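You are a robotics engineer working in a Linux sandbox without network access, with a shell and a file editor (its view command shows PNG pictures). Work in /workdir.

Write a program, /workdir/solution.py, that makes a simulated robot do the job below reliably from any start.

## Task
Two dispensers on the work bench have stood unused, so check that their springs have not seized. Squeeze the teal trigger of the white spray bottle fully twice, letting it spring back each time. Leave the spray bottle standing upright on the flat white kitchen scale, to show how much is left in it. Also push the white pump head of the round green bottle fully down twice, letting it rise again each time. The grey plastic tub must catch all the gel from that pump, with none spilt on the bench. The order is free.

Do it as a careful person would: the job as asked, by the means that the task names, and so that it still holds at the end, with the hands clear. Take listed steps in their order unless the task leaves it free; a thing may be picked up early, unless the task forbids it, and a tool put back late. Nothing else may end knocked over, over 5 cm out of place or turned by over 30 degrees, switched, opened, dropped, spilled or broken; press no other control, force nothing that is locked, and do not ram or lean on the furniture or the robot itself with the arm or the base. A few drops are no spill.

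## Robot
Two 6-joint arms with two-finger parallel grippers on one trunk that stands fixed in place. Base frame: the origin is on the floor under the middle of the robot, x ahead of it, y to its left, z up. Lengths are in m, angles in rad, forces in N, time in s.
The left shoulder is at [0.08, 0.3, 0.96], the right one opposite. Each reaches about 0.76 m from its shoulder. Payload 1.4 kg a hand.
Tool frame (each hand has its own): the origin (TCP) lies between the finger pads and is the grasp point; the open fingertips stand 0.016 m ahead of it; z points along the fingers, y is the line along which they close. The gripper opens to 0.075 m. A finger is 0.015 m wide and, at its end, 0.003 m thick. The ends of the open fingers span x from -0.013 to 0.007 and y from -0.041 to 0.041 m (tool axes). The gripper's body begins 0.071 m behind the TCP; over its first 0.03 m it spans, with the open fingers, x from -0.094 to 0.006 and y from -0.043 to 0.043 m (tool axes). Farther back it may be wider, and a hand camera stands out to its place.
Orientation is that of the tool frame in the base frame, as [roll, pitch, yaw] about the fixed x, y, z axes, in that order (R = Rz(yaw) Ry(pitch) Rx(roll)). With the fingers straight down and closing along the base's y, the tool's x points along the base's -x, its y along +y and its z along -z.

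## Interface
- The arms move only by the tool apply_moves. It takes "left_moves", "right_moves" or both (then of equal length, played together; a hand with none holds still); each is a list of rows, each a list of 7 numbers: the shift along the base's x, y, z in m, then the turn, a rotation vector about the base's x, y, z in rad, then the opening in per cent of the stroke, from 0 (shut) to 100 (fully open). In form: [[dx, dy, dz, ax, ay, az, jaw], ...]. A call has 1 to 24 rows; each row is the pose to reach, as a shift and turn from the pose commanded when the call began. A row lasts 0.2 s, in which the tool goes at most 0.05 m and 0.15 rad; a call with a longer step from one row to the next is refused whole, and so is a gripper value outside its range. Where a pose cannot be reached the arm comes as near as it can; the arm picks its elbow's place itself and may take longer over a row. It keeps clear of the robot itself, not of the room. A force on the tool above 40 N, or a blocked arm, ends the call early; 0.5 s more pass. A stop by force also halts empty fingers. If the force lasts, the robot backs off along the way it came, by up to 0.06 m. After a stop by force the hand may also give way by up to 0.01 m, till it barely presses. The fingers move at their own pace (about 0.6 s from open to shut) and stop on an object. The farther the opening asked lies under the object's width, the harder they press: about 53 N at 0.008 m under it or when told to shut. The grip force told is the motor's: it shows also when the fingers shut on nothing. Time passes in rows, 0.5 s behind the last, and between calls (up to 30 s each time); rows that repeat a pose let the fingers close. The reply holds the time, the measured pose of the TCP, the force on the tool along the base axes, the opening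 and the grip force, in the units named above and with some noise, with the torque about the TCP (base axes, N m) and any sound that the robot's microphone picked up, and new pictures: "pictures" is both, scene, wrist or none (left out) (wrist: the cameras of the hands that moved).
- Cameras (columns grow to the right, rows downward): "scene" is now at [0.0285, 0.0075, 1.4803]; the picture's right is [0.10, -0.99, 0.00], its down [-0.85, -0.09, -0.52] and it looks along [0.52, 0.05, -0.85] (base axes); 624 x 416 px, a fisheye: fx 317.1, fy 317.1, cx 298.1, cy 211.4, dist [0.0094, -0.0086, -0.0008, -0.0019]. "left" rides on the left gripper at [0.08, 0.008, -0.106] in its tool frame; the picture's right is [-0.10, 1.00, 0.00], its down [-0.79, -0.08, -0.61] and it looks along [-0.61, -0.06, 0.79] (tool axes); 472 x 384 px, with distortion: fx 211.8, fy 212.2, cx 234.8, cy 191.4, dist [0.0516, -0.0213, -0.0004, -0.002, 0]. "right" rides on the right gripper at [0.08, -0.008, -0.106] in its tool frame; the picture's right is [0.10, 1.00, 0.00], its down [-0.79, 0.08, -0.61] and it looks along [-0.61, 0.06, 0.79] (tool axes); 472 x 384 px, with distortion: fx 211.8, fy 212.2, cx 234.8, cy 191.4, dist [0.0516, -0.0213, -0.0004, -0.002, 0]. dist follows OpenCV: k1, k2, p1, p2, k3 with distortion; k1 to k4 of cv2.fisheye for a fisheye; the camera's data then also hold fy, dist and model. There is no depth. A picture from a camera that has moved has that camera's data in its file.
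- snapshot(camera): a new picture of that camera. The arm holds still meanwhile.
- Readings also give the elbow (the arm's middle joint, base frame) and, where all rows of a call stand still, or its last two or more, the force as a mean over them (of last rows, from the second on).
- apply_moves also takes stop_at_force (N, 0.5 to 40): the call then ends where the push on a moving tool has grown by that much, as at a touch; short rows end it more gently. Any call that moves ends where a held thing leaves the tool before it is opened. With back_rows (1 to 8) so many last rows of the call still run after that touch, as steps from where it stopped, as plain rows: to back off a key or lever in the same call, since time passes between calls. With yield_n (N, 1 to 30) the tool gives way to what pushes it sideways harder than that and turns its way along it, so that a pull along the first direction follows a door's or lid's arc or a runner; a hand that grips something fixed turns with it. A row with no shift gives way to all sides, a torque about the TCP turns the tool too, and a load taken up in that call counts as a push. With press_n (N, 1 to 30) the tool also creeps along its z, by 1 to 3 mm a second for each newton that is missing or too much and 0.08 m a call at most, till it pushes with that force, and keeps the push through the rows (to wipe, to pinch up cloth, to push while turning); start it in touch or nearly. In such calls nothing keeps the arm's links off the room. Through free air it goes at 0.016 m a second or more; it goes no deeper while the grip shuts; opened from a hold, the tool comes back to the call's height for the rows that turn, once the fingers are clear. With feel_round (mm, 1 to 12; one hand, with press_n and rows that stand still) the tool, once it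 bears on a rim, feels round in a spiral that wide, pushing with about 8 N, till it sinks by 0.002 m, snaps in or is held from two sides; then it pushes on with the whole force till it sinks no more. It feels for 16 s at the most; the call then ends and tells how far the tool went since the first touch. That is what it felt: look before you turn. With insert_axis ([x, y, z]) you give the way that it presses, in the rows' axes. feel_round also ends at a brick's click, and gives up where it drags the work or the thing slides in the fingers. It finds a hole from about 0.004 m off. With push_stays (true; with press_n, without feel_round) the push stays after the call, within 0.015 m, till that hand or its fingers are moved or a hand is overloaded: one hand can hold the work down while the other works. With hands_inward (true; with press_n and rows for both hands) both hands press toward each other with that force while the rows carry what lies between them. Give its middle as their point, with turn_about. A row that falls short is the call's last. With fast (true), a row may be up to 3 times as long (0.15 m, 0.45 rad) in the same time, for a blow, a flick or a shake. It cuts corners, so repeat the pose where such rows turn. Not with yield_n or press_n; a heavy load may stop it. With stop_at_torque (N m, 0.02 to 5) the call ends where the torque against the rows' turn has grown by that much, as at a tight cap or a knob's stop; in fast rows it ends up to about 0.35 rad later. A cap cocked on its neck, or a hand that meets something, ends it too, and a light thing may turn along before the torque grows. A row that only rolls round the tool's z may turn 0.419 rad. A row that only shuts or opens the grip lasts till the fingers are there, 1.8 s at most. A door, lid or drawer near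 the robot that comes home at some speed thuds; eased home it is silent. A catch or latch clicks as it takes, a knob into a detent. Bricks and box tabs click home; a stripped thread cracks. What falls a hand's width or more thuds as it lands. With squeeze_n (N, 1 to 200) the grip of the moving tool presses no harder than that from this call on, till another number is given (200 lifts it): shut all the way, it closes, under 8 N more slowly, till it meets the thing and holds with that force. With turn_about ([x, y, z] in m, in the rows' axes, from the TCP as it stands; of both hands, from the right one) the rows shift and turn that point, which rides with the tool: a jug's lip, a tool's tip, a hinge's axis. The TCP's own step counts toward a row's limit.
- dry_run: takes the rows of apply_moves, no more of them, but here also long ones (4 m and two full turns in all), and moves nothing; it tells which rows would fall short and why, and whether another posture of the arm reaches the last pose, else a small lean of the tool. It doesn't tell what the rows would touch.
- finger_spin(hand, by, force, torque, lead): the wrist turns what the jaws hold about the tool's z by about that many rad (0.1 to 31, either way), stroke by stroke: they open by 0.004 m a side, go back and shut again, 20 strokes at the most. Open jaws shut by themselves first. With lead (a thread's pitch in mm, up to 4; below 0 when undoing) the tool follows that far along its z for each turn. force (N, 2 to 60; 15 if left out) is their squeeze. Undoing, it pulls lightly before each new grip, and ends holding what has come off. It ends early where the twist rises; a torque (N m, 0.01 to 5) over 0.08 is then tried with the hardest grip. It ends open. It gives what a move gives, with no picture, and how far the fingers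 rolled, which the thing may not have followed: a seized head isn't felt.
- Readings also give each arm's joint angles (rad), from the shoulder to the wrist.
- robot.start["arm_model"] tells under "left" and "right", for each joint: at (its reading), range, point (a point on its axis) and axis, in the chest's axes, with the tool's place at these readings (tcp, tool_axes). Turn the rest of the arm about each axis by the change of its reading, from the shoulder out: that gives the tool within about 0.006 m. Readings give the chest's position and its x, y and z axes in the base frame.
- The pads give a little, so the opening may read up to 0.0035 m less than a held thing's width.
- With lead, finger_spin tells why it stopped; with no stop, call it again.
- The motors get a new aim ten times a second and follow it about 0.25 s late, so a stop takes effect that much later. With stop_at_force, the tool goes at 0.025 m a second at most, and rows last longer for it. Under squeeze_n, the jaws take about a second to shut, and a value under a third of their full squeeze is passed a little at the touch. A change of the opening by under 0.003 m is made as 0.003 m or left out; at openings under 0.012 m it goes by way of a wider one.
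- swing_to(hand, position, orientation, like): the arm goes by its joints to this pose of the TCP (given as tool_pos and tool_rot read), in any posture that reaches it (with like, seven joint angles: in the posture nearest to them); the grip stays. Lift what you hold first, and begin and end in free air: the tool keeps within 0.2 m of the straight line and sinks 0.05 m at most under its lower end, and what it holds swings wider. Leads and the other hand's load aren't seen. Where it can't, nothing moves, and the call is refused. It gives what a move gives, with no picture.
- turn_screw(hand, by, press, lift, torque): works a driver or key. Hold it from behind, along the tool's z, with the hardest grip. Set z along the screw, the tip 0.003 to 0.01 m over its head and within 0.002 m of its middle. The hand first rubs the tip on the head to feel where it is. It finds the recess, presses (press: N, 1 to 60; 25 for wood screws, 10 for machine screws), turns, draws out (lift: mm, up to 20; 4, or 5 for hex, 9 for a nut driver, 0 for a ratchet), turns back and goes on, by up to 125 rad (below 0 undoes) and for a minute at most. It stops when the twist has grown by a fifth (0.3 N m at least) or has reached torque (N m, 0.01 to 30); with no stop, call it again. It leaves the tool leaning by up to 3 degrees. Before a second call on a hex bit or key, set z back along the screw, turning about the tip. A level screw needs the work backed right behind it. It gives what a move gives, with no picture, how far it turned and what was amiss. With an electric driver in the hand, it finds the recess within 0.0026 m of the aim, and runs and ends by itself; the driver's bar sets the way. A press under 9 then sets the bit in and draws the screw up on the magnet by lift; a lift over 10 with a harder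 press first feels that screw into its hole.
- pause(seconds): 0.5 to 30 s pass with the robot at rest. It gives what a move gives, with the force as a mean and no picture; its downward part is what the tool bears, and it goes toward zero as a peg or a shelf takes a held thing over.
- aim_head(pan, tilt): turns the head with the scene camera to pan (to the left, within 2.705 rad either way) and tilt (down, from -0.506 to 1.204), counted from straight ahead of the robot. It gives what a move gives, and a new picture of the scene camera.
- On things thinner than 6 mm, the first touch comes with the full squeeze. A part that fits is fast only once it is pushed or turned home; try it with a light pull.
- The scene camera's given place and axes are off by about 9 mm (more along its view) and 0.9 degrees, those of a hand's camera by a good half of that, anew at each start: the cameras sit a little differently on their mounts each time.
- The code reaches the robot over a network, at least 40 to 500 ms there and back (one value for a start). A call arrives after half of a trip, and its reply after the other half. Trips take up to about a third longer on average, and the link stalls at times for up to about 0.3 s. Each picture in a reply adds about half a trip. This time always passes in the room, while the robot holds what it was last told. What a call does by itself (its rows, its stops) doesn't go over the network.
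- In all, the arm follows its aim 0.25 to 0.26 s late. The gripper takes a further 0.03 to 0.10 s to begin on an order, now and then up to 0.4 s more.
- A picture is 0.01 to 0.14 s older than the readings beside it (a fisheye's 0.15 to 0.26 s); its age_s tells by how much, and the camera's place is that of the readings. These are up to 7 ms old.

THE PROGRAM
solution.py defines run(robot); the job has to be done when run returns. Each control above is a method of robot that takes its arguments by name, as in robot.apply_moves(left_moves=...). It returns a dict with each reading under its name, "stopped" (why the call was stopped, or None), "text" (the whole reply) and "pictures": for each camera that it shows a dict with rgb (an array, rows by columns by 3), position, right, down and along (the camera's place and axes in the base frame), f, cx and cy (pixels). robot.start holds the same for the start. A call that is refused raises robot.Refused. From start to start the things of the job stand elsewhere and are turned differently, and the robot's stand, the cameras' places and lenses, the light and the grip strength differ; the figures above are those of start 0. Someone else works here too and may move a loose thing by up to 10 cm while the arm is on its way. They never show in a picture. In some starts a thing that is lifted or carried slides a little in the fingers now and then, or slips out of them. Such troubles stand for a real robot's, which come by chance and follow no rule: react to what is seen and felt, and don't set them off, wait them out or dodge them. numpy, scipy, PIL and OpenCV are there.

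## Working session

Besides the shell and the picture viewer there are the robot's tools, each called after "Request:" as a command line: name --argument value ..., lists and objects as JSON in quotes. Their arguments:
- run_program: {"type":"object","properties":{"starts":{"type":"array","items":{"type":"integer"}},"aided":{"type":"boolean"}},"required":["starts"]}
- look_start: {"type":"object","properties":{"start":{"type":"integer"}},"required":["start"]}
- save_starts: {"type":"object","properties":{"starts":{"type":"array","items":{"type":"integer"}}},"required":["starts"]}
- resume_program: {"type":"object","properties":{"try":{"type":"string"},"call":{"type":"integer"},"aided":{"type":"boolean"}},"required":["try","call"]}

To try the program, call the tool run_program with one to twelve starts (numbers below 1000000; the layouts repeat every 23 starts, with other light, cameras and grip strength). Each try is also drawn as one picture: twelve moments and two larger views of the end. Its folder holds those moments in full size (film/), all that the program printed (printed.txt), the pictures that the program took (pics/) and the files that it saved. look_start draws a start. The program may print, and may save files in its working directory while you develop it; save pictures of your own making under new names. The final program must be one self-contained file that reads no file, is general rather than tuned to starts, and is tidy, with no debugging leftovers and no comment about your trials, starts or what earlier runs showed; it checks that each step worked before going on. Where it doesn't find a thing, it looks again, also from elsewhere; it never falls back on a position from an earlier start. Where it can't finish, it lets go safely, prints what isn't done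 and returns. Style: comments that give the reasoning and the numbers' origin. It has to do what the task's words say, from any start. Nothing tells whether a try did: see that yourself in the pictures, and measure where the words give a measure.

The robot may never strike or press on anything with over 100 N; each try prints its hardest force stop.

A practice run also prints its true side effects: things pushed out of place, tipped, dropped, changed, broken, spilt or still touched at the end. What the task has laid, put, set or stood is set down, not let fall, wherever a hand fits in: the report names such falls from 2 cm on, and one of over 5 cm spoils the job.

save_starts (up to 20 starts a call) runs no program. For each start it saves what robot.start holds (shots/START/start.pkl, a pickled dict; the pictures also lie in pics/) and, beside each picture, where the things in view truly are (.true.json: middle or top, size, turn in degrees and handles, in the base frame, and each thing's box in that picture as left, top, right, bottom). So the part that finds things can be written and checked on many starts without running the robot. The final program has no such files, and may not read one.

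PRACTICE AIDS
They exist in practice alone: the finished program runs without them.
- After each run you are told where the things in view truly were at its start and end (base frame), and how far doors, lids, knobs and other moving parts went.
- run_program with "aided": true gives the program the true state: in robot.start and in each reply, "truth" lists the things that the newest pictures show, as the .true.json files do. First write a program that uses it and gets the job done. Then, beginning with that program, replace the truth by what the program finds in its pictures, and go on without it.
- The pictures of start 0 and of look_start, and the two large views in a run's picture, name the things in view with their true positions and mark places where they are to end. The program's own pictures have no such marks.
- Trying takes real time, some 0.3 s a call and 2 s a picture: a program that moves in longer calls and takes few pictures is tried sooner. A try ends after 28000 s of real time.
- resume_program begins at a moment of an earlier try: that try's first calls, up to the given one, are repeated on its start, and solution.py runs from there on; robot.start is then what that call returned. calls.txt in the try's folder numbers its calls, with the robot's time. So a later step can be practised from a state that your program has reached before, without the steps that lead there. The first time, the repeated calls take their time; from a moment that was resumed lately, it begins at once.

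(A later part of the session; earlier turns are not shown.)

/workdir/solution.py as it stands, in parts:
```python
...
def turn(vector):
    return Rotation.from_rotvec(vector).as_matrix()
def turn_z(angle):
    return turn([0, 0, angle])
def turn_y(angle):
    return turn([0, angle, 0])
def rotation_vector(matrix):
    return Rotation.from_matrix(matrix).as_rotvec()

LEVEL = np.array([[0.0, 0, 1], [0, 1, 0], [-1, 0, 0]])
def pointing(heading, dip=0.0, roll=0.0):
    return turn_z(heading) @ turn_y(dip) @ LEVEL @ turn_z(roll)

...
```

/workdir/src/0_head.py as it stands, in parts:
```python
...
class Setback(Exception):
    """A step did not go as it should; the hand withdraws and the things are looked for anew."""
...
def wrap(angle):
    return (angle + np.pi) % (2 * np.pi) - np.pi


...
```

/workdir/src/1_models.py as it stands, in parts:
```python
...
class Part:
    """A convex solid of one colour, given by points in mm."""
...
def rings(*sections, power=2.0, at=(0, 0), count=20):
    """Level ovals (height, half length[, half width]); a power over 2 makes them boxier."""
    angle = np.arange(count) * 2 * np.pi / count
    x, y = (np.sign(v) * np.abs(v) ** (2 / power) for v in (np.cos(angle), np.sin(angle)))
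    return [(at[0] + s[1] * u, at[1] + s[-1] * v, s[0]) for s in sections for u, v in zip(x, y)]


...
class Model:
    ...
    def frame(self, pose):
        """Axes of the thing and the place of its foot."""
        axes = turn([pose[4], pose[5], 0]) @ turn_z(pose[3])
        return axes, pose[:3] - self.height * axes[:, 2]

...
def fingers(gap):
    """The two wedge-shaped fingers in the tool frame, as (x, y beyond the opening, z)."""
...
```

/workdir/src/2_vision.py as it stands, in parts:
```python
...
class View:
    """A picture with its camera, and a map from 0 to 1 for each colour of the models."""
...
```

```bash
cd /workdir/src; cat > 3_arm.py <<'E'
# ---------------------------------------------------------------- the arms

# Links and joint ranges as in robot.start["arm_model"]: swing, shoulder, elbow, wrist bend, yaw, roll.
UPPER, FORE, WRIST, CROOK = 0.264, 0.2523, 0.074, 0.2405
TOOL = np.array([0.044, 0, 0.1664])  # from the wrist to the TCP, in tool axes
LOW = np.array([-1.5, -1.536, 0.035, -1.536, -1.536, -2.059])
HIGH = np.array([1.5, 2.059, 3.054, 1.536, 1.536, 2.059])
STIFFNESS = np.array([80, 80, 80, 10, 10, 10.0])  # N m per rad, from the joints' lag under a known push
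FRICTION = np.array([3.5, 7, 7, 7, 6, 3.5]) / 1000  # rad by which each joint stops short


class Arm:
    """One arm, steered by its joints.

    The joints are springs, so a load or a push is made by aiming each joint past its goal by just
    the angle that it will give way. `aim` is what was last commanded, `joints` what was reached.
    """

    def __init__(self, robot, side):
        self.robot, self.side = robot, side
        self.outward = 1 if side == "left" else -1
        self.shoulder = np.array([0.06, 0.3 * self.outward, 0.96])
        self.jaw, self.load = 100, 0.0
        self.read(robot.start)
        self.forget()
        view = View(robot.start["pictures"][side])
        self.camera = self.axes.T @ view.axes, self.axes.T @ (view.eye - self.place)
        self.mount, self.mount_match = np.zeros(3), 0.0

    def forward(self, joints):
        swing, shoulder, elbow, bend, yaw, roll = joints
        fore, dip = shoulder + elbow - CROOK, shoulder + elbow + bend - np.pi / 2
        out = 0.02 + UPPER * np.sin(shoulder) + FORE * np.sin(fore) + WRIST * np.cos(dip)
        up = UPPER * np.cos(shoulder) + FORE * np.cos(fore) - WRIST * np.sin(dip)
        axes = turn_z(swing) @ turn_y(dip) @ turn_z(yaw) @ LEVEL @ turn_z(roll)
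        return self.shoulder + turn_z(swing) @ [out, 0, up] + axes @ TOOL, axes

    def inverse(self, place, axes):
        x, y, z = place - axes @ TOOL - self.shoulder
        swing = np.arctan2(y, x)
        along = turn_z(-swing) @ axes[:, 2]
        yaw, dip = np.arcsin(np.clip(along[1], -1, 1)), np.arctan2(-along[2], along[0])
        out, up = np.hypot(x, y) - 0.02 - WRIST * np.cos(dip), z + WRIST * np.sin(dip)
        fold = np.arccos(np.clip((out ** 2 + up ** 2 - UPPER ** 2 - FORE ** 2) / (2 * UPPER * FORE), -1, 1))
        shoulder = np.arctan2(out, up) - np.arctan2(FORE * np.sin(fold), UPPER + FORE * np.cos(fold))
        rest = (turn_z(swing) @ turn_y(dip) @ turn_z(yaw) @ LEVEL).T @ axes
        bend = dip + np.pi / 2 - shoulder - fold - CROOK
        return np.array([swing, shoulder, fold + CROOK, bend, yaw, np.arctan2(rest[1, 0], rest[0, 0])])

    def room(self, place, axes):
        """The angle left to the nearest joint limit, or to an all but straight elbow."""
        joints = self.inverse(place, axes)
        return min((joints - LOW).min(), (HIGH - joints).min(), joints[2] - CROOK - 0.3)

    def eased(self, place, axes):
        """The pose with the hand turned about the vertical by as little as leaves the joints room."""
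        turns = [turn_z(angle) @ axes for angle in sorted(np.arange(-0.6, 0.61, 0.05), key=abs)]
        return place, max(turns, key=lambda turned: min(self.room(place, turned), 0.18))

    def give(self, joints):
        """How far each joint gives way for each newton that the hand bears upward."""
        height = self.forward(joints)[0][2]
        return np.array([self.forward(joints + step)[0][2] - height for step in 1e-5 * np.eye(6)]) / 1e-5 / STIFFNESS

    def read(self, reply):
        self.place = np.array(reply[self.side + "_tool_pos"])
        self.axes = Rotation.from_euler("xyz", reply[self.side + "_tool_rot"]).as_matrix()
        self.joints = self.inverse(self.place, self.axes)
        self.gap = reply[self.side + "_finger_gap"]

    def forget(self):
        """After a stop the robot counts its moves from where the arm is, so do the same."""
        self.aim, self.bias = self.joints.copy(), np.zeros(6)

    def play(self, aims, pace=0.03, **options):
        """Commands these joint angles in turn, the tool going at most `pace` a row."""
        path = [self.aim]
        for aim in np.clip(aims, LOW + 0.01, HIGH - 0.01):
            (p0, r0), (p1, r1) = self.forward(path[-1]), self.forward(aim)
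            swept = max(np.linalg.norm(rotation_vector(r1 @ r0.T)), np.abs(aim - path[-1]).max())
            count = int(np.ceil(max(np.linalg.norm(p1 - p0) / pace, swept / 0.1, 1)))
            path += list(np.linspace(path[-1], aim, count + 1)[1:])
        for first in range(0, len(path) - 1, 24):
            (p0, r0), *poses = map(self.forward, path[first:first + 25])
            rows = [[*map(float, p - p0), *map(float, rotation_vector(r @ r0.T)), self.jaw] for p, r in poses]
            reply = self.robot.apply_moves(**{self.side + "_moves": rows}, **options)
            self.read(reply)
            if reply["stopped"]:
                self.forget()
                raise Setback(f"the {self.side} arm was stopped: {reply['stopped']}")
            self.aim = path[first + len(rows)]

    def follow(self, poses, pace=0.03):
        """Moves through free air, and learns from what is left over at the end."""
        aims, goal = [], self.joints
        for pose in poses:
            last, goal = goal, self.inverse(*pose)
            aims.append(goal + self.bias + FRICTION * np.tanh((goal - last) / 0.004) + self.load * self.give(goal))
        self.play(aims, pace)
        error = goal - self.joints
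        if self.load:
            give = self.give(goal)
            extra = (poses[-1][0][2] - self.place[2]) / (give ** 2 @ STIFFNESS)
            self.load = np.clip(self.load + 0.8 * extra, 1, 14)
            error -= extra * give
        if np.abs(error).max() > 0.06 and not self.load:  # far more than friction: the command was reset
            self.forget()
        else:
            self.bias += 0.6 * error

    def reach(self, place, axes, tries=1, pace=0.03):
        if self.room(place, axes) < -0.1:
            raise Setback(f"a place is out of the {self.side} arm's reach")
        for _ in range(tries):
            self.follow([(place, axes)], pace)
            if np.linalg.norm(self.place - place) < 0.0015:
                break

    def set_jaw(self, opening, rows=4):
        """Moves the fingers only; 4 rows see them through their whole stroke."""
        self.jaw = opening
        self.play([self.aim] * rows)

    def look(self):
        """A picture of the hand's camera, placed rightly with respect to the fingers."""
        view = View(self.robot.snapshot(camera=self.side)["pictures"][self.side])
        self.axes = view.axes @ self.camera[0].T
        self.place = view.eye - self.axes @ self.camera[1]
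        view.eye -= self.axes @ self.mount
        view.screens = [(part, self.axes, self.place) for part in fingers(self.gap).parts + [PALM]]
        return view

    def calibrate(self):
        """Finds how far the camera sits off its stated place (about 5 mm) from the fingers' outline."""
        view = self.look()
        view.eye, view.axes = self.axes.T @ (view.eye - self.place) + self.axes.T @ self.axes @ self.mount, self.axes.T @ view.axes
        view.screens = [(PALM, np.eye(3), np.zeros(3))]
        pose, match = track(view, fingers(self.gap), np.zeros(7), [0.005] * 3 + [0] * 4, 36)
        if match > max(self.mount_match, 0.5):
            self.mount, self.mount_match = pose[:3], match

    def sight(self, model, prior, first=False, moving=False):
        """The thing's pose as this hand sees it, in the frame of this arm's readings."""
        view = self.look()
        # Against the scene camera the readings may be 3 cm and 7 degrees off; between two sights, little.
        wide = [0.02, 0.02, 0.02, 0.1, 0.06, 0.06, moving]
        narrow = [0.006, 0.006, 0.006, 0.06, 0.03, 0.03, moving]
        pose, match = track(view, model, prior, wide if first else narrow, 56 if first else 24)
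        freed, freed_match = track(view, model, pose, wide, 24)
        if freed_match > match + 0.08:  # the thing is not where it was
            pose, match = freed, freed_match
        if match < 0.45:  # right fits reach 0.5 to 0.9, wrong ones mostly stay under 0.3
            raise Setback(f"the {self.side} hand does not see the {model.name} where it was")
        return pose

    def solids(self):
        """Rough shapes of hand and arm, for what they hide from the scene camera."""
        swing, shoulder = self.joints[:2]
        elbow = self.shoulder + turn_z(swing) @ [0.02 + UPPER * np.sin(shoulder), 0, UPPER * np.cos(shoulder)]
        wrist = self.place - self.axes @ TOOL
        bend = wrist - WRIST * turn_z(swing) @ turn_y(self.joints[1:4].sum() - np.pi / 2)[:, 0]
        ball = np.array(rings((-45, 25), (0, 50), (45, 25), count=8))
        links = [Part("arm", np.vstack([ball + 1000 * a, ball + 1000 * b]))
                 for a, b in ((self.shoulder, elbow), (elbow, bend), (bend, wrist), (wrist, wrist + 0.06 * self.axes[:, 2]))]
        return ([(part, np.eye(3), np.zeros(3)) for part in links]
                + [(part, self.axes, self.place) for part in fingers(self.gap).parts + [PALM]])


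E
sed -i 's/ + self.axes.T @ self.axes @ self.mount, / + self.mount, /' 3_arm.py
cat > 4_job.py <<'E'
# ---------------------------------------------------------------- the job

BENCH = 0.86
# For each thing: height of its foot, its telling colour and that patch's size, least match of a true fit.
WANTED = {SPRAY: (BENCH, "teal", 0.04, 0.65), PUMP: (BENCH + 0.004, "green", 0.08, 0.6),
          SCALE: (BENCH, "white", 0.17, 0.75), TUB: (BENCH, "grey", 0.3, 0.6)}
PAN = np.array([0.018, 0, 0.018])  # middle of the scale's weighing area, clear of display and key
OUTLET = np.array([0.113, 0, 0.163])  # of the pump's spout
PUMP_TOP = 0.185
NECK = np.array([0, 0, 0.190])  # the fingers fit between the shoulder at 179 mm and the collar at 210 mm
# Between the collar's back and the trigger's front, low on the trigger for leverage, under the head's tail.
TRIGGER_GRIP = np.array([0.0135, 0, 0.203])
FLEX = 0.0006  # m per N by which the links bend beyond what the readings show


def lean_of(pose):
    return turn([pose[4], pose[5], 0])


def spot(model, pose, point):
    axes, foot = model.frame(pose)
    return foot + axes @ point


def within(model, pose, place):
    """A place in a thing's own frame."""
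    axes, foot = model.frame(pose)
    return axes.T @ (place - foot)


def backed(pose, distance):
    place, axes = pose
    return place - distance * axes[:, 2], axes


def on_scale(bottle, scale):
    """Upright, with its whole foot on the scale's plate."""
    foot = within(SCALE, scale, spot(SPRAY, bottle, np.zeros(3))) - PAN
    return np.abs(foot[:2]).max() < 0.03 and abs(foot[2]) < 0.012 and np.hypot(*(bottle - scale)[4:6]) < 0.06


def over_tub(pump, tub):
    """How far inside the tub's walls the gel will fall."""
    return (np.array([0.146, 0.167]) - np.abs(within(TUB, tub, spot(PUMP, pump, OUTLET))[:2])).min()


class Job:
    def __init__(self, robot):
        self.robot = robot
        self.left, self.right = Arm(robot, "left"), Arm(robot, "right")
        self.pumps = self.squeezes = 0
        self.weighed = False
        self.seen = {}  # latest pose of each thing by the scene camera

    # ------------------------------------------------------------ looking

    def prepare(self):
        """Lifts the hands straight up (one may start inside the tub) and calibrates their cameras."""
        for arm in (self.left, self.right):
            arm.reach(np.r_[arm.place[:2], max(arm.place[2], 1.0)], pointing(0, 1.4))
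            arm.calibrate()
            self.park(arm)
            if arm.mount_match < 0.8:
                arm.calibrate()

    def park(self, arm, aside=0.33):
        """Near the robot and high, where the hand hides nothing on the bench."""
        arm.reach(np.array([0.36, aside * arm.outward, 1.13]), pointing(0, 0.5))

    def look(self, *models):
        """Takes a scene picture and returns those of the things that it shows."""
        view = View(self.robot.snapshot(camera="scene")["pictures"]["scene"])
        view.screens = self.left.solids() + self.right.solids()
        found = {}
        for model in models:  # tall things first, as they hide the flat ones
            base, colour, size, least = WANTED[model]
            fits = []
            if model in self.seen:
                fits.append(track(view, model, self.seen[model], [0.015, 0.015, 0.012, 0.1, 0.04, 0.04, 0], 14))
            if not fits or fits[0][1] < least + 0.15:
                fits.append(search(view, model, base, colour, size))
            pose, match = max(fits, key=lambda fit: fit[1])
            if match > least:
                found[model] = self.seen[model] = pose
                view.screens += model.solids(pose)
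        return found

    def survey(self, *models):
        """Finds the things, if need be with the head turned and the hands moved aside."""
        found = {}
        for pan, tilt, aside in ((0, 0.8, None), (0, 0.8, 0.48), (0.4, 0.8, None), (-0.4, 0.8, None), (0, 1.05, None)):
            for arm in (self.left, self.right) if aside else ():
                self.park(arm, aside)
            self.robot.aim_head(pan=pan, tilt=tilt)
            found.update(self.look(*models))
            if len(found) == len(models):
                return [found[model] for model in models]
        raise Setback("cannot find the " + " and the ".join(model.name for model in models if model not in found))

    def line_up(self, arm, model, pose, target, tolerance, tries=3, moving=False):
        """Moves to target(pose) and looks, till the hand is where it should be by what it sees."""
        for _ in range(tries):
            arm.reach(*arm.eased(*target(pose)), tries=2, pace=0.02)
            before, pose = pose, arm.sight(model, pose, moving=moving)
            if np.linalg.norm(pose[:3] - before[:3]) > 0.02:
                raise Setback(f"the {model.name} has moved")
            if np.linalg.norm(target(pose)[0] - arm.place) < tolerance:
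                break
        if np.linalg.norm(target(pose)[0] - arm.place) > tolerance + 0.003:
            raise Setback(f"the {arm.side} hand does not come in line with the {model.name}")
        return pose

    # ------------------------------------------------------------ the pump

    def pump(self):
        """Presses the head with the side of the shut fingers, from the right.

        Fingers that point down would fold the weak wrist; lying level and turned well across the
        forearm they load it least, and their camera sees the stem.
        """
        arm = self.right
        pose, tub = self.survey(PUMP, TUB)
        top = spot(PUMP, pose, PUMP_TOP * UP)
        headings = [h for h in np.radians(np.arange(-20, 90)) if arm.room(top, pointing(h, 0.07, np.pi / 2)) > 0.28]
        if not headings:
            raise Setback("the pump is out of reach")

        def touch(pose, above=0.0):
            # The lower finger's side lies 5 mm under the TCP, and its middle 3 mm beside it.
            axes = lean_of(pose) @ pointing(headings[-1], 0.07, np.pi / 2)
            return spot(PUMP, pose, (PUMP_TOP + 0.005 + above) * UP) + 0.003 * axes[:, 0], axes

        arm.jaw = 0
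        arm.reach(*arm.eased(*backed(touch(pose, 0.065), 0.04)), tries=2)
        pose = arm.sight(PUMP, pose, first=True)
        pose = self.line_up(arm, PUMP, pose, lambda p: touch(p, 0.025), 0.003, moving=True)
        found = self.look(PUMP, TUB)
        if len(found) < 2 or over_tub(found[PUMP], found[TUB]) < 0.012:
            raise Setback("the spout is not seen to be over the tub")
        while self.pumps < 2:
            self.press(pose, touch(pose))
            arm.play([arm.inverse(*touch(pose, 0.03)) + arm.bias])
            pose = self.line_up(arm, PUMP, pose, lambda p: touch(p, 0.025), 0.003, moving=True)
            if pose[6] > 0.2:
                self.robot.pause(seconds=3)
                if arm.sight(PUMP, pose, moving=True)[6] > 0.2:
                    raise Setback("the pump head does not rise again")

    def press(self, pose, touch):
        """One stroke, in stages, watching the stem."""
        arm = self.right

        def pushing(force):
            goal = arm.inverse(touch[0] - (0.013 * min(force / 20, 1) + 0.0003 * force) * UP, touch[1])
            return goal + arm.bias - force * arm.give(goal)

        def travel(force):
            return arm.sight(PUMP, pose - np.r_[FLEX * force * UP, np.zeros(4)], moving=True)[6]

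        force = 12
        arm.play([pushing(force)] * 3, pace=0.02)
        if travel(force) < 0.12:
            raise Setback("the finger has missed the pump head")
        # The robot calls the arm blocked when its shoulder lags by 0.175 rad, so stay just under that.
        for lag in (0.14, 0.16):
            force = min(force + (lag - (arm.aim - arm.joints)[1]) / abs(arm.give(arm.joints)[1]), 31)
            arm.play([pushing(force)] * 3, pace=0.02)
        deepest = travel(force)
        if deepest < 0.97:
            # A short nudge gets past the friction of joints and pump, which then holds what was won.
            arm.play([pushing(force + 4)] + [pushing(force + 0.5)] * 2, pace=0.045)
            deepest = max(deepest, travel(force))
        if deepest < 0.8:
            raise Setback("the pump head did not go all the way down")
        self.pumps += 1

    # ------------------------------------------------------------ the spray bottle

    def ease_of(self, place, heading):
        """Joint room of the left arm over the last 4 cm to a level grip, less if its camera nears the tub."""
        pose = place, pointing(heading)
        ease = min(self.left.room(*pose), self.left.room(*backed(pose, 0.04)), 0.3)
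        for distance in (0.1, 0.18) if TUB in self.seen else ():  # the camera hangs as low as the rim
            beside = (np.abs(within(TUB, self.seen[TUB], backed(pose, distance)[0])[:2]) - [0.153, 0.174]).max()
            ease = min(ease, 8 * (beside - 0.02))
        return ease

    def choose(self, place, yaw, quarters, skew):
        """The easiest heading, as an angle from the nozzle: whole quarter turns and up to `skew` more."""
        choices = [(self.ease_of(place, yaw + quarter * np.pi / 2 + off) - 0.6 * abs(off), quarter * np.pi / 2 + off)
                   for quarter in quarters for off in np.linspace(-skew, skew, 9)]
        return max(choices)

    def close_in(self, pose, point, angle, opening):
        """Brings the open left hand round a point of the spray bottle, level and at an angle from the nozzle."""
        arm = self.left

        def target(pose, back=0.0, dip=0.0):
            return backed((spot(SPRAY, pose, point), lean_of(pose) @ pointing(pose[3] + angle, dip)), back)

        arm.jaw = opening
        arm.reach(*arm.eased(*target(pose, 0.125, 0.25)), tries=2)  # dipped, as the camera looks upward
        pose = arm.sight(SPRAY, pose, first=True)
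        pose = self.line_up(arm, SPRAY, pose, lambda p: target(p, 0.075, 0.08), 0.006)
        pose = self.line_up(arm, SPRAY, pose, lambda p: target(p, 0.04), 0.002)
        return self.line_up(arm, SPRAY, pose, target, 0.0025), target

    def weigh(self):
        """Takes the bottle by its neck and stands it on the scale, turned so that its trigger can be reached."""
        arm = self.left
        bottle, scale = self.survey(SPRAY, SCALE)
        if on_scale(bottle, scale):
            self.weighed = True
            return
        ease, angle = self.choose(spot(SPRAY, bottle, NECK), bottle[3], range(4), 0.3)
        if ease < -0.15:
            raise Setback("the spray bottle is out of reach")
        # From the side, one finger has to pass between neck and trigger: 45 mm leave 8 mm each way.
        opening = 60 if abs(np.sin(angle)) > 0.7 else 100
        pose, _ = self.close_in(bottle, NECK, angle, opening)
        offset = pose[:3] - bottle[:3]  # from the scene camera's frame to the arm's
        arm.set_jaw(0)
        if not 0.022 < arm.gap < 0.036:
            raise Setback("the fingers have not shut on the bottle's neck")
        pose = arm.sight(SPRAY, pose)
        free_bias = arm.bias.copy()
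        place, axes = arm.place, arm.axes

        # Lifted only just over the scale's height; the bottle weighs some 8 N.
        pan = spot(SCALE, scale, PAN)
        rise = np.clip(pan[2] - spot(SPRAY, bottle, np.zeros(3))[2], 0, 0.02)
        arm.load = 6.0
        arm.reach(place + 0.01 * UP, axes, pace=0.012)
        arm.reach(place + (rise + 0.022) * UP, axes, tries=3, pace=0.012)
        held = arm.sight(SPRAY, pose + np.r_[arm.place - place, np.zeros(4)])
        slid = (arm.place - place - (held - pose)[:3])[2]
        start = place + (rise + 0.022 + max(slid, 0)) * UP

        end = np.r_[(pan + offset + place - spot(SPRAY, pose, NECK))[:2], start[2]]
        heading = np.arctan2(axes[1, 2], axes[0, 2])
        turned = max(np.radians(np.arange(-70, 41, 5)), key=lambda h: min(
            self.ease_of(end, h) - 0.3 * max(h + 0.4, 0),  # from the left, the hand leaves the scale in view
            self.choose(end, held[3] + h - heading, (1, 3), 0)[0] - 0.03)) - heading
        count = int(max(np.linalg.norm(end - start) / 0.02, abs(turned) / 0.07)) + 2
        way = [(start + share * (end - start), turn_z(share * turned) @ axes) for share in np.linspace(0, 1, count)]
        arm.follow(way, pace=0.025)
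        place, axes = way[-1]
        arm.reach(place, axes, tries=2)

        # Bottle and scale in one picture: the camera's own error drops out.
        self.seen[SPRAY] = np.r_[pan + (SPRAY.height + 0.015) * UP, held[3] + turned, 0, 0, 0]
        for _ in range(4):
            found = self.look(SPRAY, SCALE)
            if len(found) < 2:
                raise Setback("bottle and scale are not seen together")
            bottle, scale = found[SPRAY], found[SCALE]
            shift = spot(SCALE, scale, PAN + NECK + 0.012 * UP) - spot(SPRAY, bottle, NECK)
            tilt = np.r_[(scale - bottle)[4:6], 0]
            if np.linalg.norm(shift[:2]) < 0.008 and np.linalg.norm(tilt) < 0.04:
                break
            place, axes = place + shift * [1, 1, shift[2] > 0], turn(tilt) @ axes
            arm.reach(place, axes, tries=2, pace=0.015)
            self.seen[SPRAY] = np.r_[bottle[:3] + shift, bottle[3], scale[4:6], 0]

        # As the arm stops bearing the weight, the soft joints let the bottle down onto the plate.
        goal = arm.inverse(place + (shift[2] - 0.012 - FLEX * arm.load) * UP, axes)
        arm.play([goal + arm.bias + 0.7 * arm.load * arm.give(goal), goal + free_bias, goal + free_bias], pace=0.01)
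        arm.load, arm.bias = 0.0, free_bias
        arm.play([arm.joints + arm.bias])
        arm.set_jaw(opening)

    def squeeze(self):
        """Squeezes the trigger against the collar, from the side."""
        arm = self.left
        bottle, = self.survey(SPRAY)
        ease, angle = self.choose(spot(SPRAY, bottle, TRIGGER_GRIP), bottle[3], (1, 3), 0.16)
        if ease < -0.1:
            raise Setback("the trigger is turned out of reach")
        # Collar and trigger lie 5 mm deep between the pads, which are wider there than at the tips.
        point = TRIGGER_GRIP - 0.005 * turn_z(angle)[:, 0]
        pose, target = self.close_in(bottle, point, angle, 100)
        while self.squeezes < 2:
            arm.set_jaw(0)
            pulled = arm.sight(SPRAY, pose, moving=True)
            # Over collar and trigger the fingers stand 62 mm apart at rest, and 48 to 53 mm at the stop.
            full = 0.044 < arm.gap < 0.055 and pulled[6] > 0.6 or pulled[6] > 0.9
            self.squeezes += full
            arm.set_jaw(100)
            pose = arm.sight(SPRAY, pulled, moving=True)
            if not full:
                raise Setback("the trigger did not go all the way")
            if pose[6] > 0.3:
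                raise Setback("the trigger does not spring back")
            if self.squeezes < 2:
                pose = self.line_up(arm, SPRAY, np.r_[pose[:6], 0], target, 0.0025)
        self.weighed = False

    # ------------------------------------------------------------ leaving

    def withdraw(self, arm):
        """Takes a hand out the way it came, and parks it."""
        if arm is self.right:
            arm.forget()
            arm.follow([arm.eased(*backed((arm.place + 0.04 * UP, arm.axes), 0.03))])
        else:
            arm.load = 0.0
            arm.set_jaw(max(arm.jaw, 60))
            way = [arm.eased(*backed((arm.place, arm.axes), distance)) for distance in (0.03, 0.06, 0.09)]
            arm.follow(way, pace=0.02)
        self.park(arm)


def run(robot):
    job = Job(robot)
    job.prepare()
    for step, arm, done in ((job.pump, job.right, lambda: job.pumps >= 2), (job.weigh, job.left, lambda: job.weighed),
                            (job.squeeze, job.left, lambda: job.squeezes >= 2), (job.weigh, job.left, lambda: job.weighed)):
        for _ in range(4):
            if done():
                break
            try:
                step()
            except Setback as setback:
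                print(setback)
            if arm.place[0] > 0.37:
                job.withdraw(arm)
    print(job.pumps, job.squeezes, job.weighed)
E
cd ../dev; cat > dbg.py <<'E'


# ---- debugging wrapper (development only)
import pickle as _pk
LOG=[];TRUTH={}
def _th(n):
    return TRUTH.get(n)
def _true(model):
    n={SPRAY:'spray bottle',PUMP:'stain gel pump bottle',SCALE:'kitchen scale',TUB:'drip tub'}.get(model);s=_th(n)
    if not s: return None
    yaw=np.radians(s['yaw']+{SPRAY:180,PUMP:-90,SCALE:90,TUB:-90}[model])
    z=s['centre'][2]+{SPRAY:.08,PUMP:.07,SCALE:.009,TUB:.05}[model]
    j=_th({SPRAY:'spray bottle trigger',PUMP:'stain gel pump'}.get(model))
    return np.array([*s['centre'][:2],z,yaw,0,0,j['now']/(20 if model is SPRAY else .013) if j else 0]),s.get('tilt')
def _cmp(model,pose):
    t=_true(model)
    if t is None: return 'pose %s'%np.round(pose,3)
    d=pose-t[0];d[3]=wrap(d[3])
    return 'true %s yaw %.0f tilt %s | off %s trav %.2f/%.2f'%(t[0][:3].round(3),np.degrees(wrap(t[0][3])),t[1],(d[:6]*1000).round().astype(int),pose[6],t[0][6])
class _Robot:
    def __init__(s,r): s.r=r;s.start=r.start;s.Refused=r.Refused;s.n=0;s.clock=0
    def __getattr__(s,name):
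        def f(**k):
            res=getattr(s.r,name)(**k);s.n+=1;s.clock=res.get('clock',s.clock)
            T=res.get('truth')
            if T and res.get('pictures'):
                for t in (T['things'] if isinstance(T,dict) else T): TRUTH[t['name']]=t
            if name=='snapshot': LOG.append(dict(kind='pic',n=s.n,cam=k['camera'],pic=res['pictures'][k['camera']],truth=T,fits=[]))
            if name=='apply_moves':
                h='left' if 'left_moves' in k else 'right'
                LOG.append(dict(kind='move',n=s.n,rows=k[h+'_moves'],res={a:b for a,b in res.items() if a not in('pictures','truth')}))
                if 'sound' in res['text'] or 'heard' in res['text']: say('SOUND',[l for l in res['text'].split('\n') if 'sound' in l or 'heard' in l])
            return res
        return f
OUT=[]
def say(*a): OUT.append('%3d %5.1f '%(ROBOT.n,ROBOT.clock)+' '.join(map(str,a)))
def _pic(): return next(e for e in LOG[::-1] if e['kind']=='pic')
_track,_search=track,search
LAST=[]
def track(view,model,*a):
    r=_track(view,model,*a);LAST.append(r[1]);_pic()['fits'].append((model.name,r[0].copy(),r[1],view.eye.copy(),view.axes.copy(),a[0].copy()));return r
def search(view,model,*a):
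    r=_search(view,model,*a);LAST.append(-r[1]);_pic()['fits'].append((model.name,r[0].copy(),r[1],view.eye.copy(),view.axes.copy(),None));return r
def _wrap(cls,name,after):
    old=getattr(cls,name)
    def f(self,*a,**k):
        LAST.clear()
        try: r=old(self,*a,**k)
        except Setback as e:
            say('SETBACK in',name,e,np.round(LAST,2));raise
        after(self,r,*a,**k);return r
    setattr(cls,name,f)
def _after_sight(arm,r,model,*a,**k):
    _pic().update(p=arm.place,R=arm.axes,gap=arm.gap,pose=r.copy())
    say('  sight',model.name[:5],np.round(LAST,2),_cmp(model,r),'tcp',(within(model,r,arm.place)*1000).round(1),'gap %.1f'%(arm.gap*1000),'load %.1f'%arm.load if arm.load else '','lag %.3f'%(arm.aim-arm.joints)[1] if arm.side=='right' else '')
_wrap(Arm,'sight',_after_sight)
_wrap(Arm,'calibrate',lambda arm,r:say('mount',arm.side,(arm.mount*1000).round(1),np.round(LAST,2)))
_wrap(Arm,'forget',lambda arm,r:say('  forget',arm.side))
def _after_look(job,r,*models):
    say('scene',np.round(LAST,2),*['\n            %s %s'%(m.name[:5],_cmp(m,r[m]) if m in r else 'MISSING') for m in models])
    if SPRAY in r and SCALE in r: say('   foot on pan',((within(SCALE,r[SCALE],spot(SPRAY,r[SPRAY],np.zeros(3)))-PAN)*1000).round(),'lean',((r[SPRAY]-r[SCALE])[4:6]*1000).round())
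    if PUMP in r and TUB in r: say('   over tub %.3f'%over_tub(r[PUMP],r[TUB]))
_wrap(Job,'look',_after_look)
for _n in('pump','weigh','squeeze'): _wrap(Job,_n,lambda job,r,_n=_n:say('==',_n,'returned'))
_wrap(Job,'close_in',lambda job,r,pose,point,angle,opening:say('   closed in: angle %.0f heading %.0f'%(np.degrees(angle),np.degrees(wrap(pose[3]+angle))),'joints',job.left.joints.round(2)))
_run=run
def run(robot):
    global ROBOT
    ROBOT=_Robot(robot);np.set_printoptions(suppress=True,linewidth=200)
    try: _run(ROBOT)
    finally:
        _pk.dump(LOG,open('log.pkl','wb'));open('trace.txt','w').write('\n'.join(OUT)+'\n')
E
cat > ../build.sh <<'E'
cd /workdir; cat src/[0-9]_*.py > solution.py; [ "$1" = d ] && cat dev/dbg.py >> solution.py; python -m py_compile solution.py
E
sh ../build.sh d
```

```text
(no output)
```

Request:
run_program --starts '[1]' --aided true

```text
start 1: the program ran to its end; ended at 305 s after 260 calls; force stops 0; side effects: none; picture: runs/016_start1/film.png
truly, at the start (base frame, m): spray bottle middle [0.511, 0.033, 0.995], turned 171.0 degrees; kitchen scale pan top [0.598, 0.26, 0.878], turned -90.0 degrees; stain gel pump middle [0.642, -0.15, 1.038], slid to -0.0 (shut 0.0, open 0.013); kitchen scale middle [0.58, 0.26, 0.869], turned -90.0 degrees; drip tub middle [0.62, -0.2, 0.91], turned 90.0 degrees; stain gel pump bottle middle [0.62, -0.15, 0.934], turned 90.0 degrees; sponge middle [0.75, 0.32, 0.876]; soap end middle [0.78, 0.13, 0.867], turned 60.0 degrees; face cloth middle [0.58, 0.679, 0.863], its own corners [[0.671, 0.572, 0.863], [0.688, 0.768, 0.863], [0.492, 0.783, 0.863], [0.472, 0.59, 0.864]], 100% lying open
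truly, at the end (base frame, m): spray bottle trigger middle [0.618, 0.233, 1.103], turned to -0.0 degrees (shut 0.0, open 20.0); spray bottle middle [0.595, 0.261, 1.013], turned 129.0 degrees; kitchen scale pan top [0.598, 0.26, 0.878], turned -90.0 degrees; stain gel pump middle [0.641, -0.15, 1.038], slid to -0.0 (shut 0.0, open 0.013); kitchen scale middle [0.58, 0.26, 0.869], turned -90.0 degrees; drip tub middle [0.62, -0.2, 0.91], turned 90.0 degrees; stain gel pump bottle middle [0.62, -0.15, 0.934], turned 90.0 degrees
truly, parts that move: stain gel pump slides from 0 (shut) to 13 (open) mm: -0 at the start, -0 to 12 on the way, -0 at the end; spray bottle trigger turns from 0 (shut) to 20 (open) degrees: -0 at the start, -0 to 20 on the way, -0 at the end; kitchen scale tare button slides from 0 (shut) to 2 (open) mm: -0 at the start, -0 to -0 on the way, -0 at the end; bobble remover switch turns from 0 (shut) to 50 (open) degrees: -0 at the start, -0 to -0 on the way, -0 at the end
the left hand does not see the spray bottle where it was
the left hand does not see the spray bottle where it was
the left hand does not see the spray bottle where it was
the left hand does not see the spray bottle where it was
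the left hand does not see the spray bottle where it was
the left arm was stopped: stopped in row 1 (left hand): the arm was blocked; the commanded pose is now the measured one
2 2 True
```

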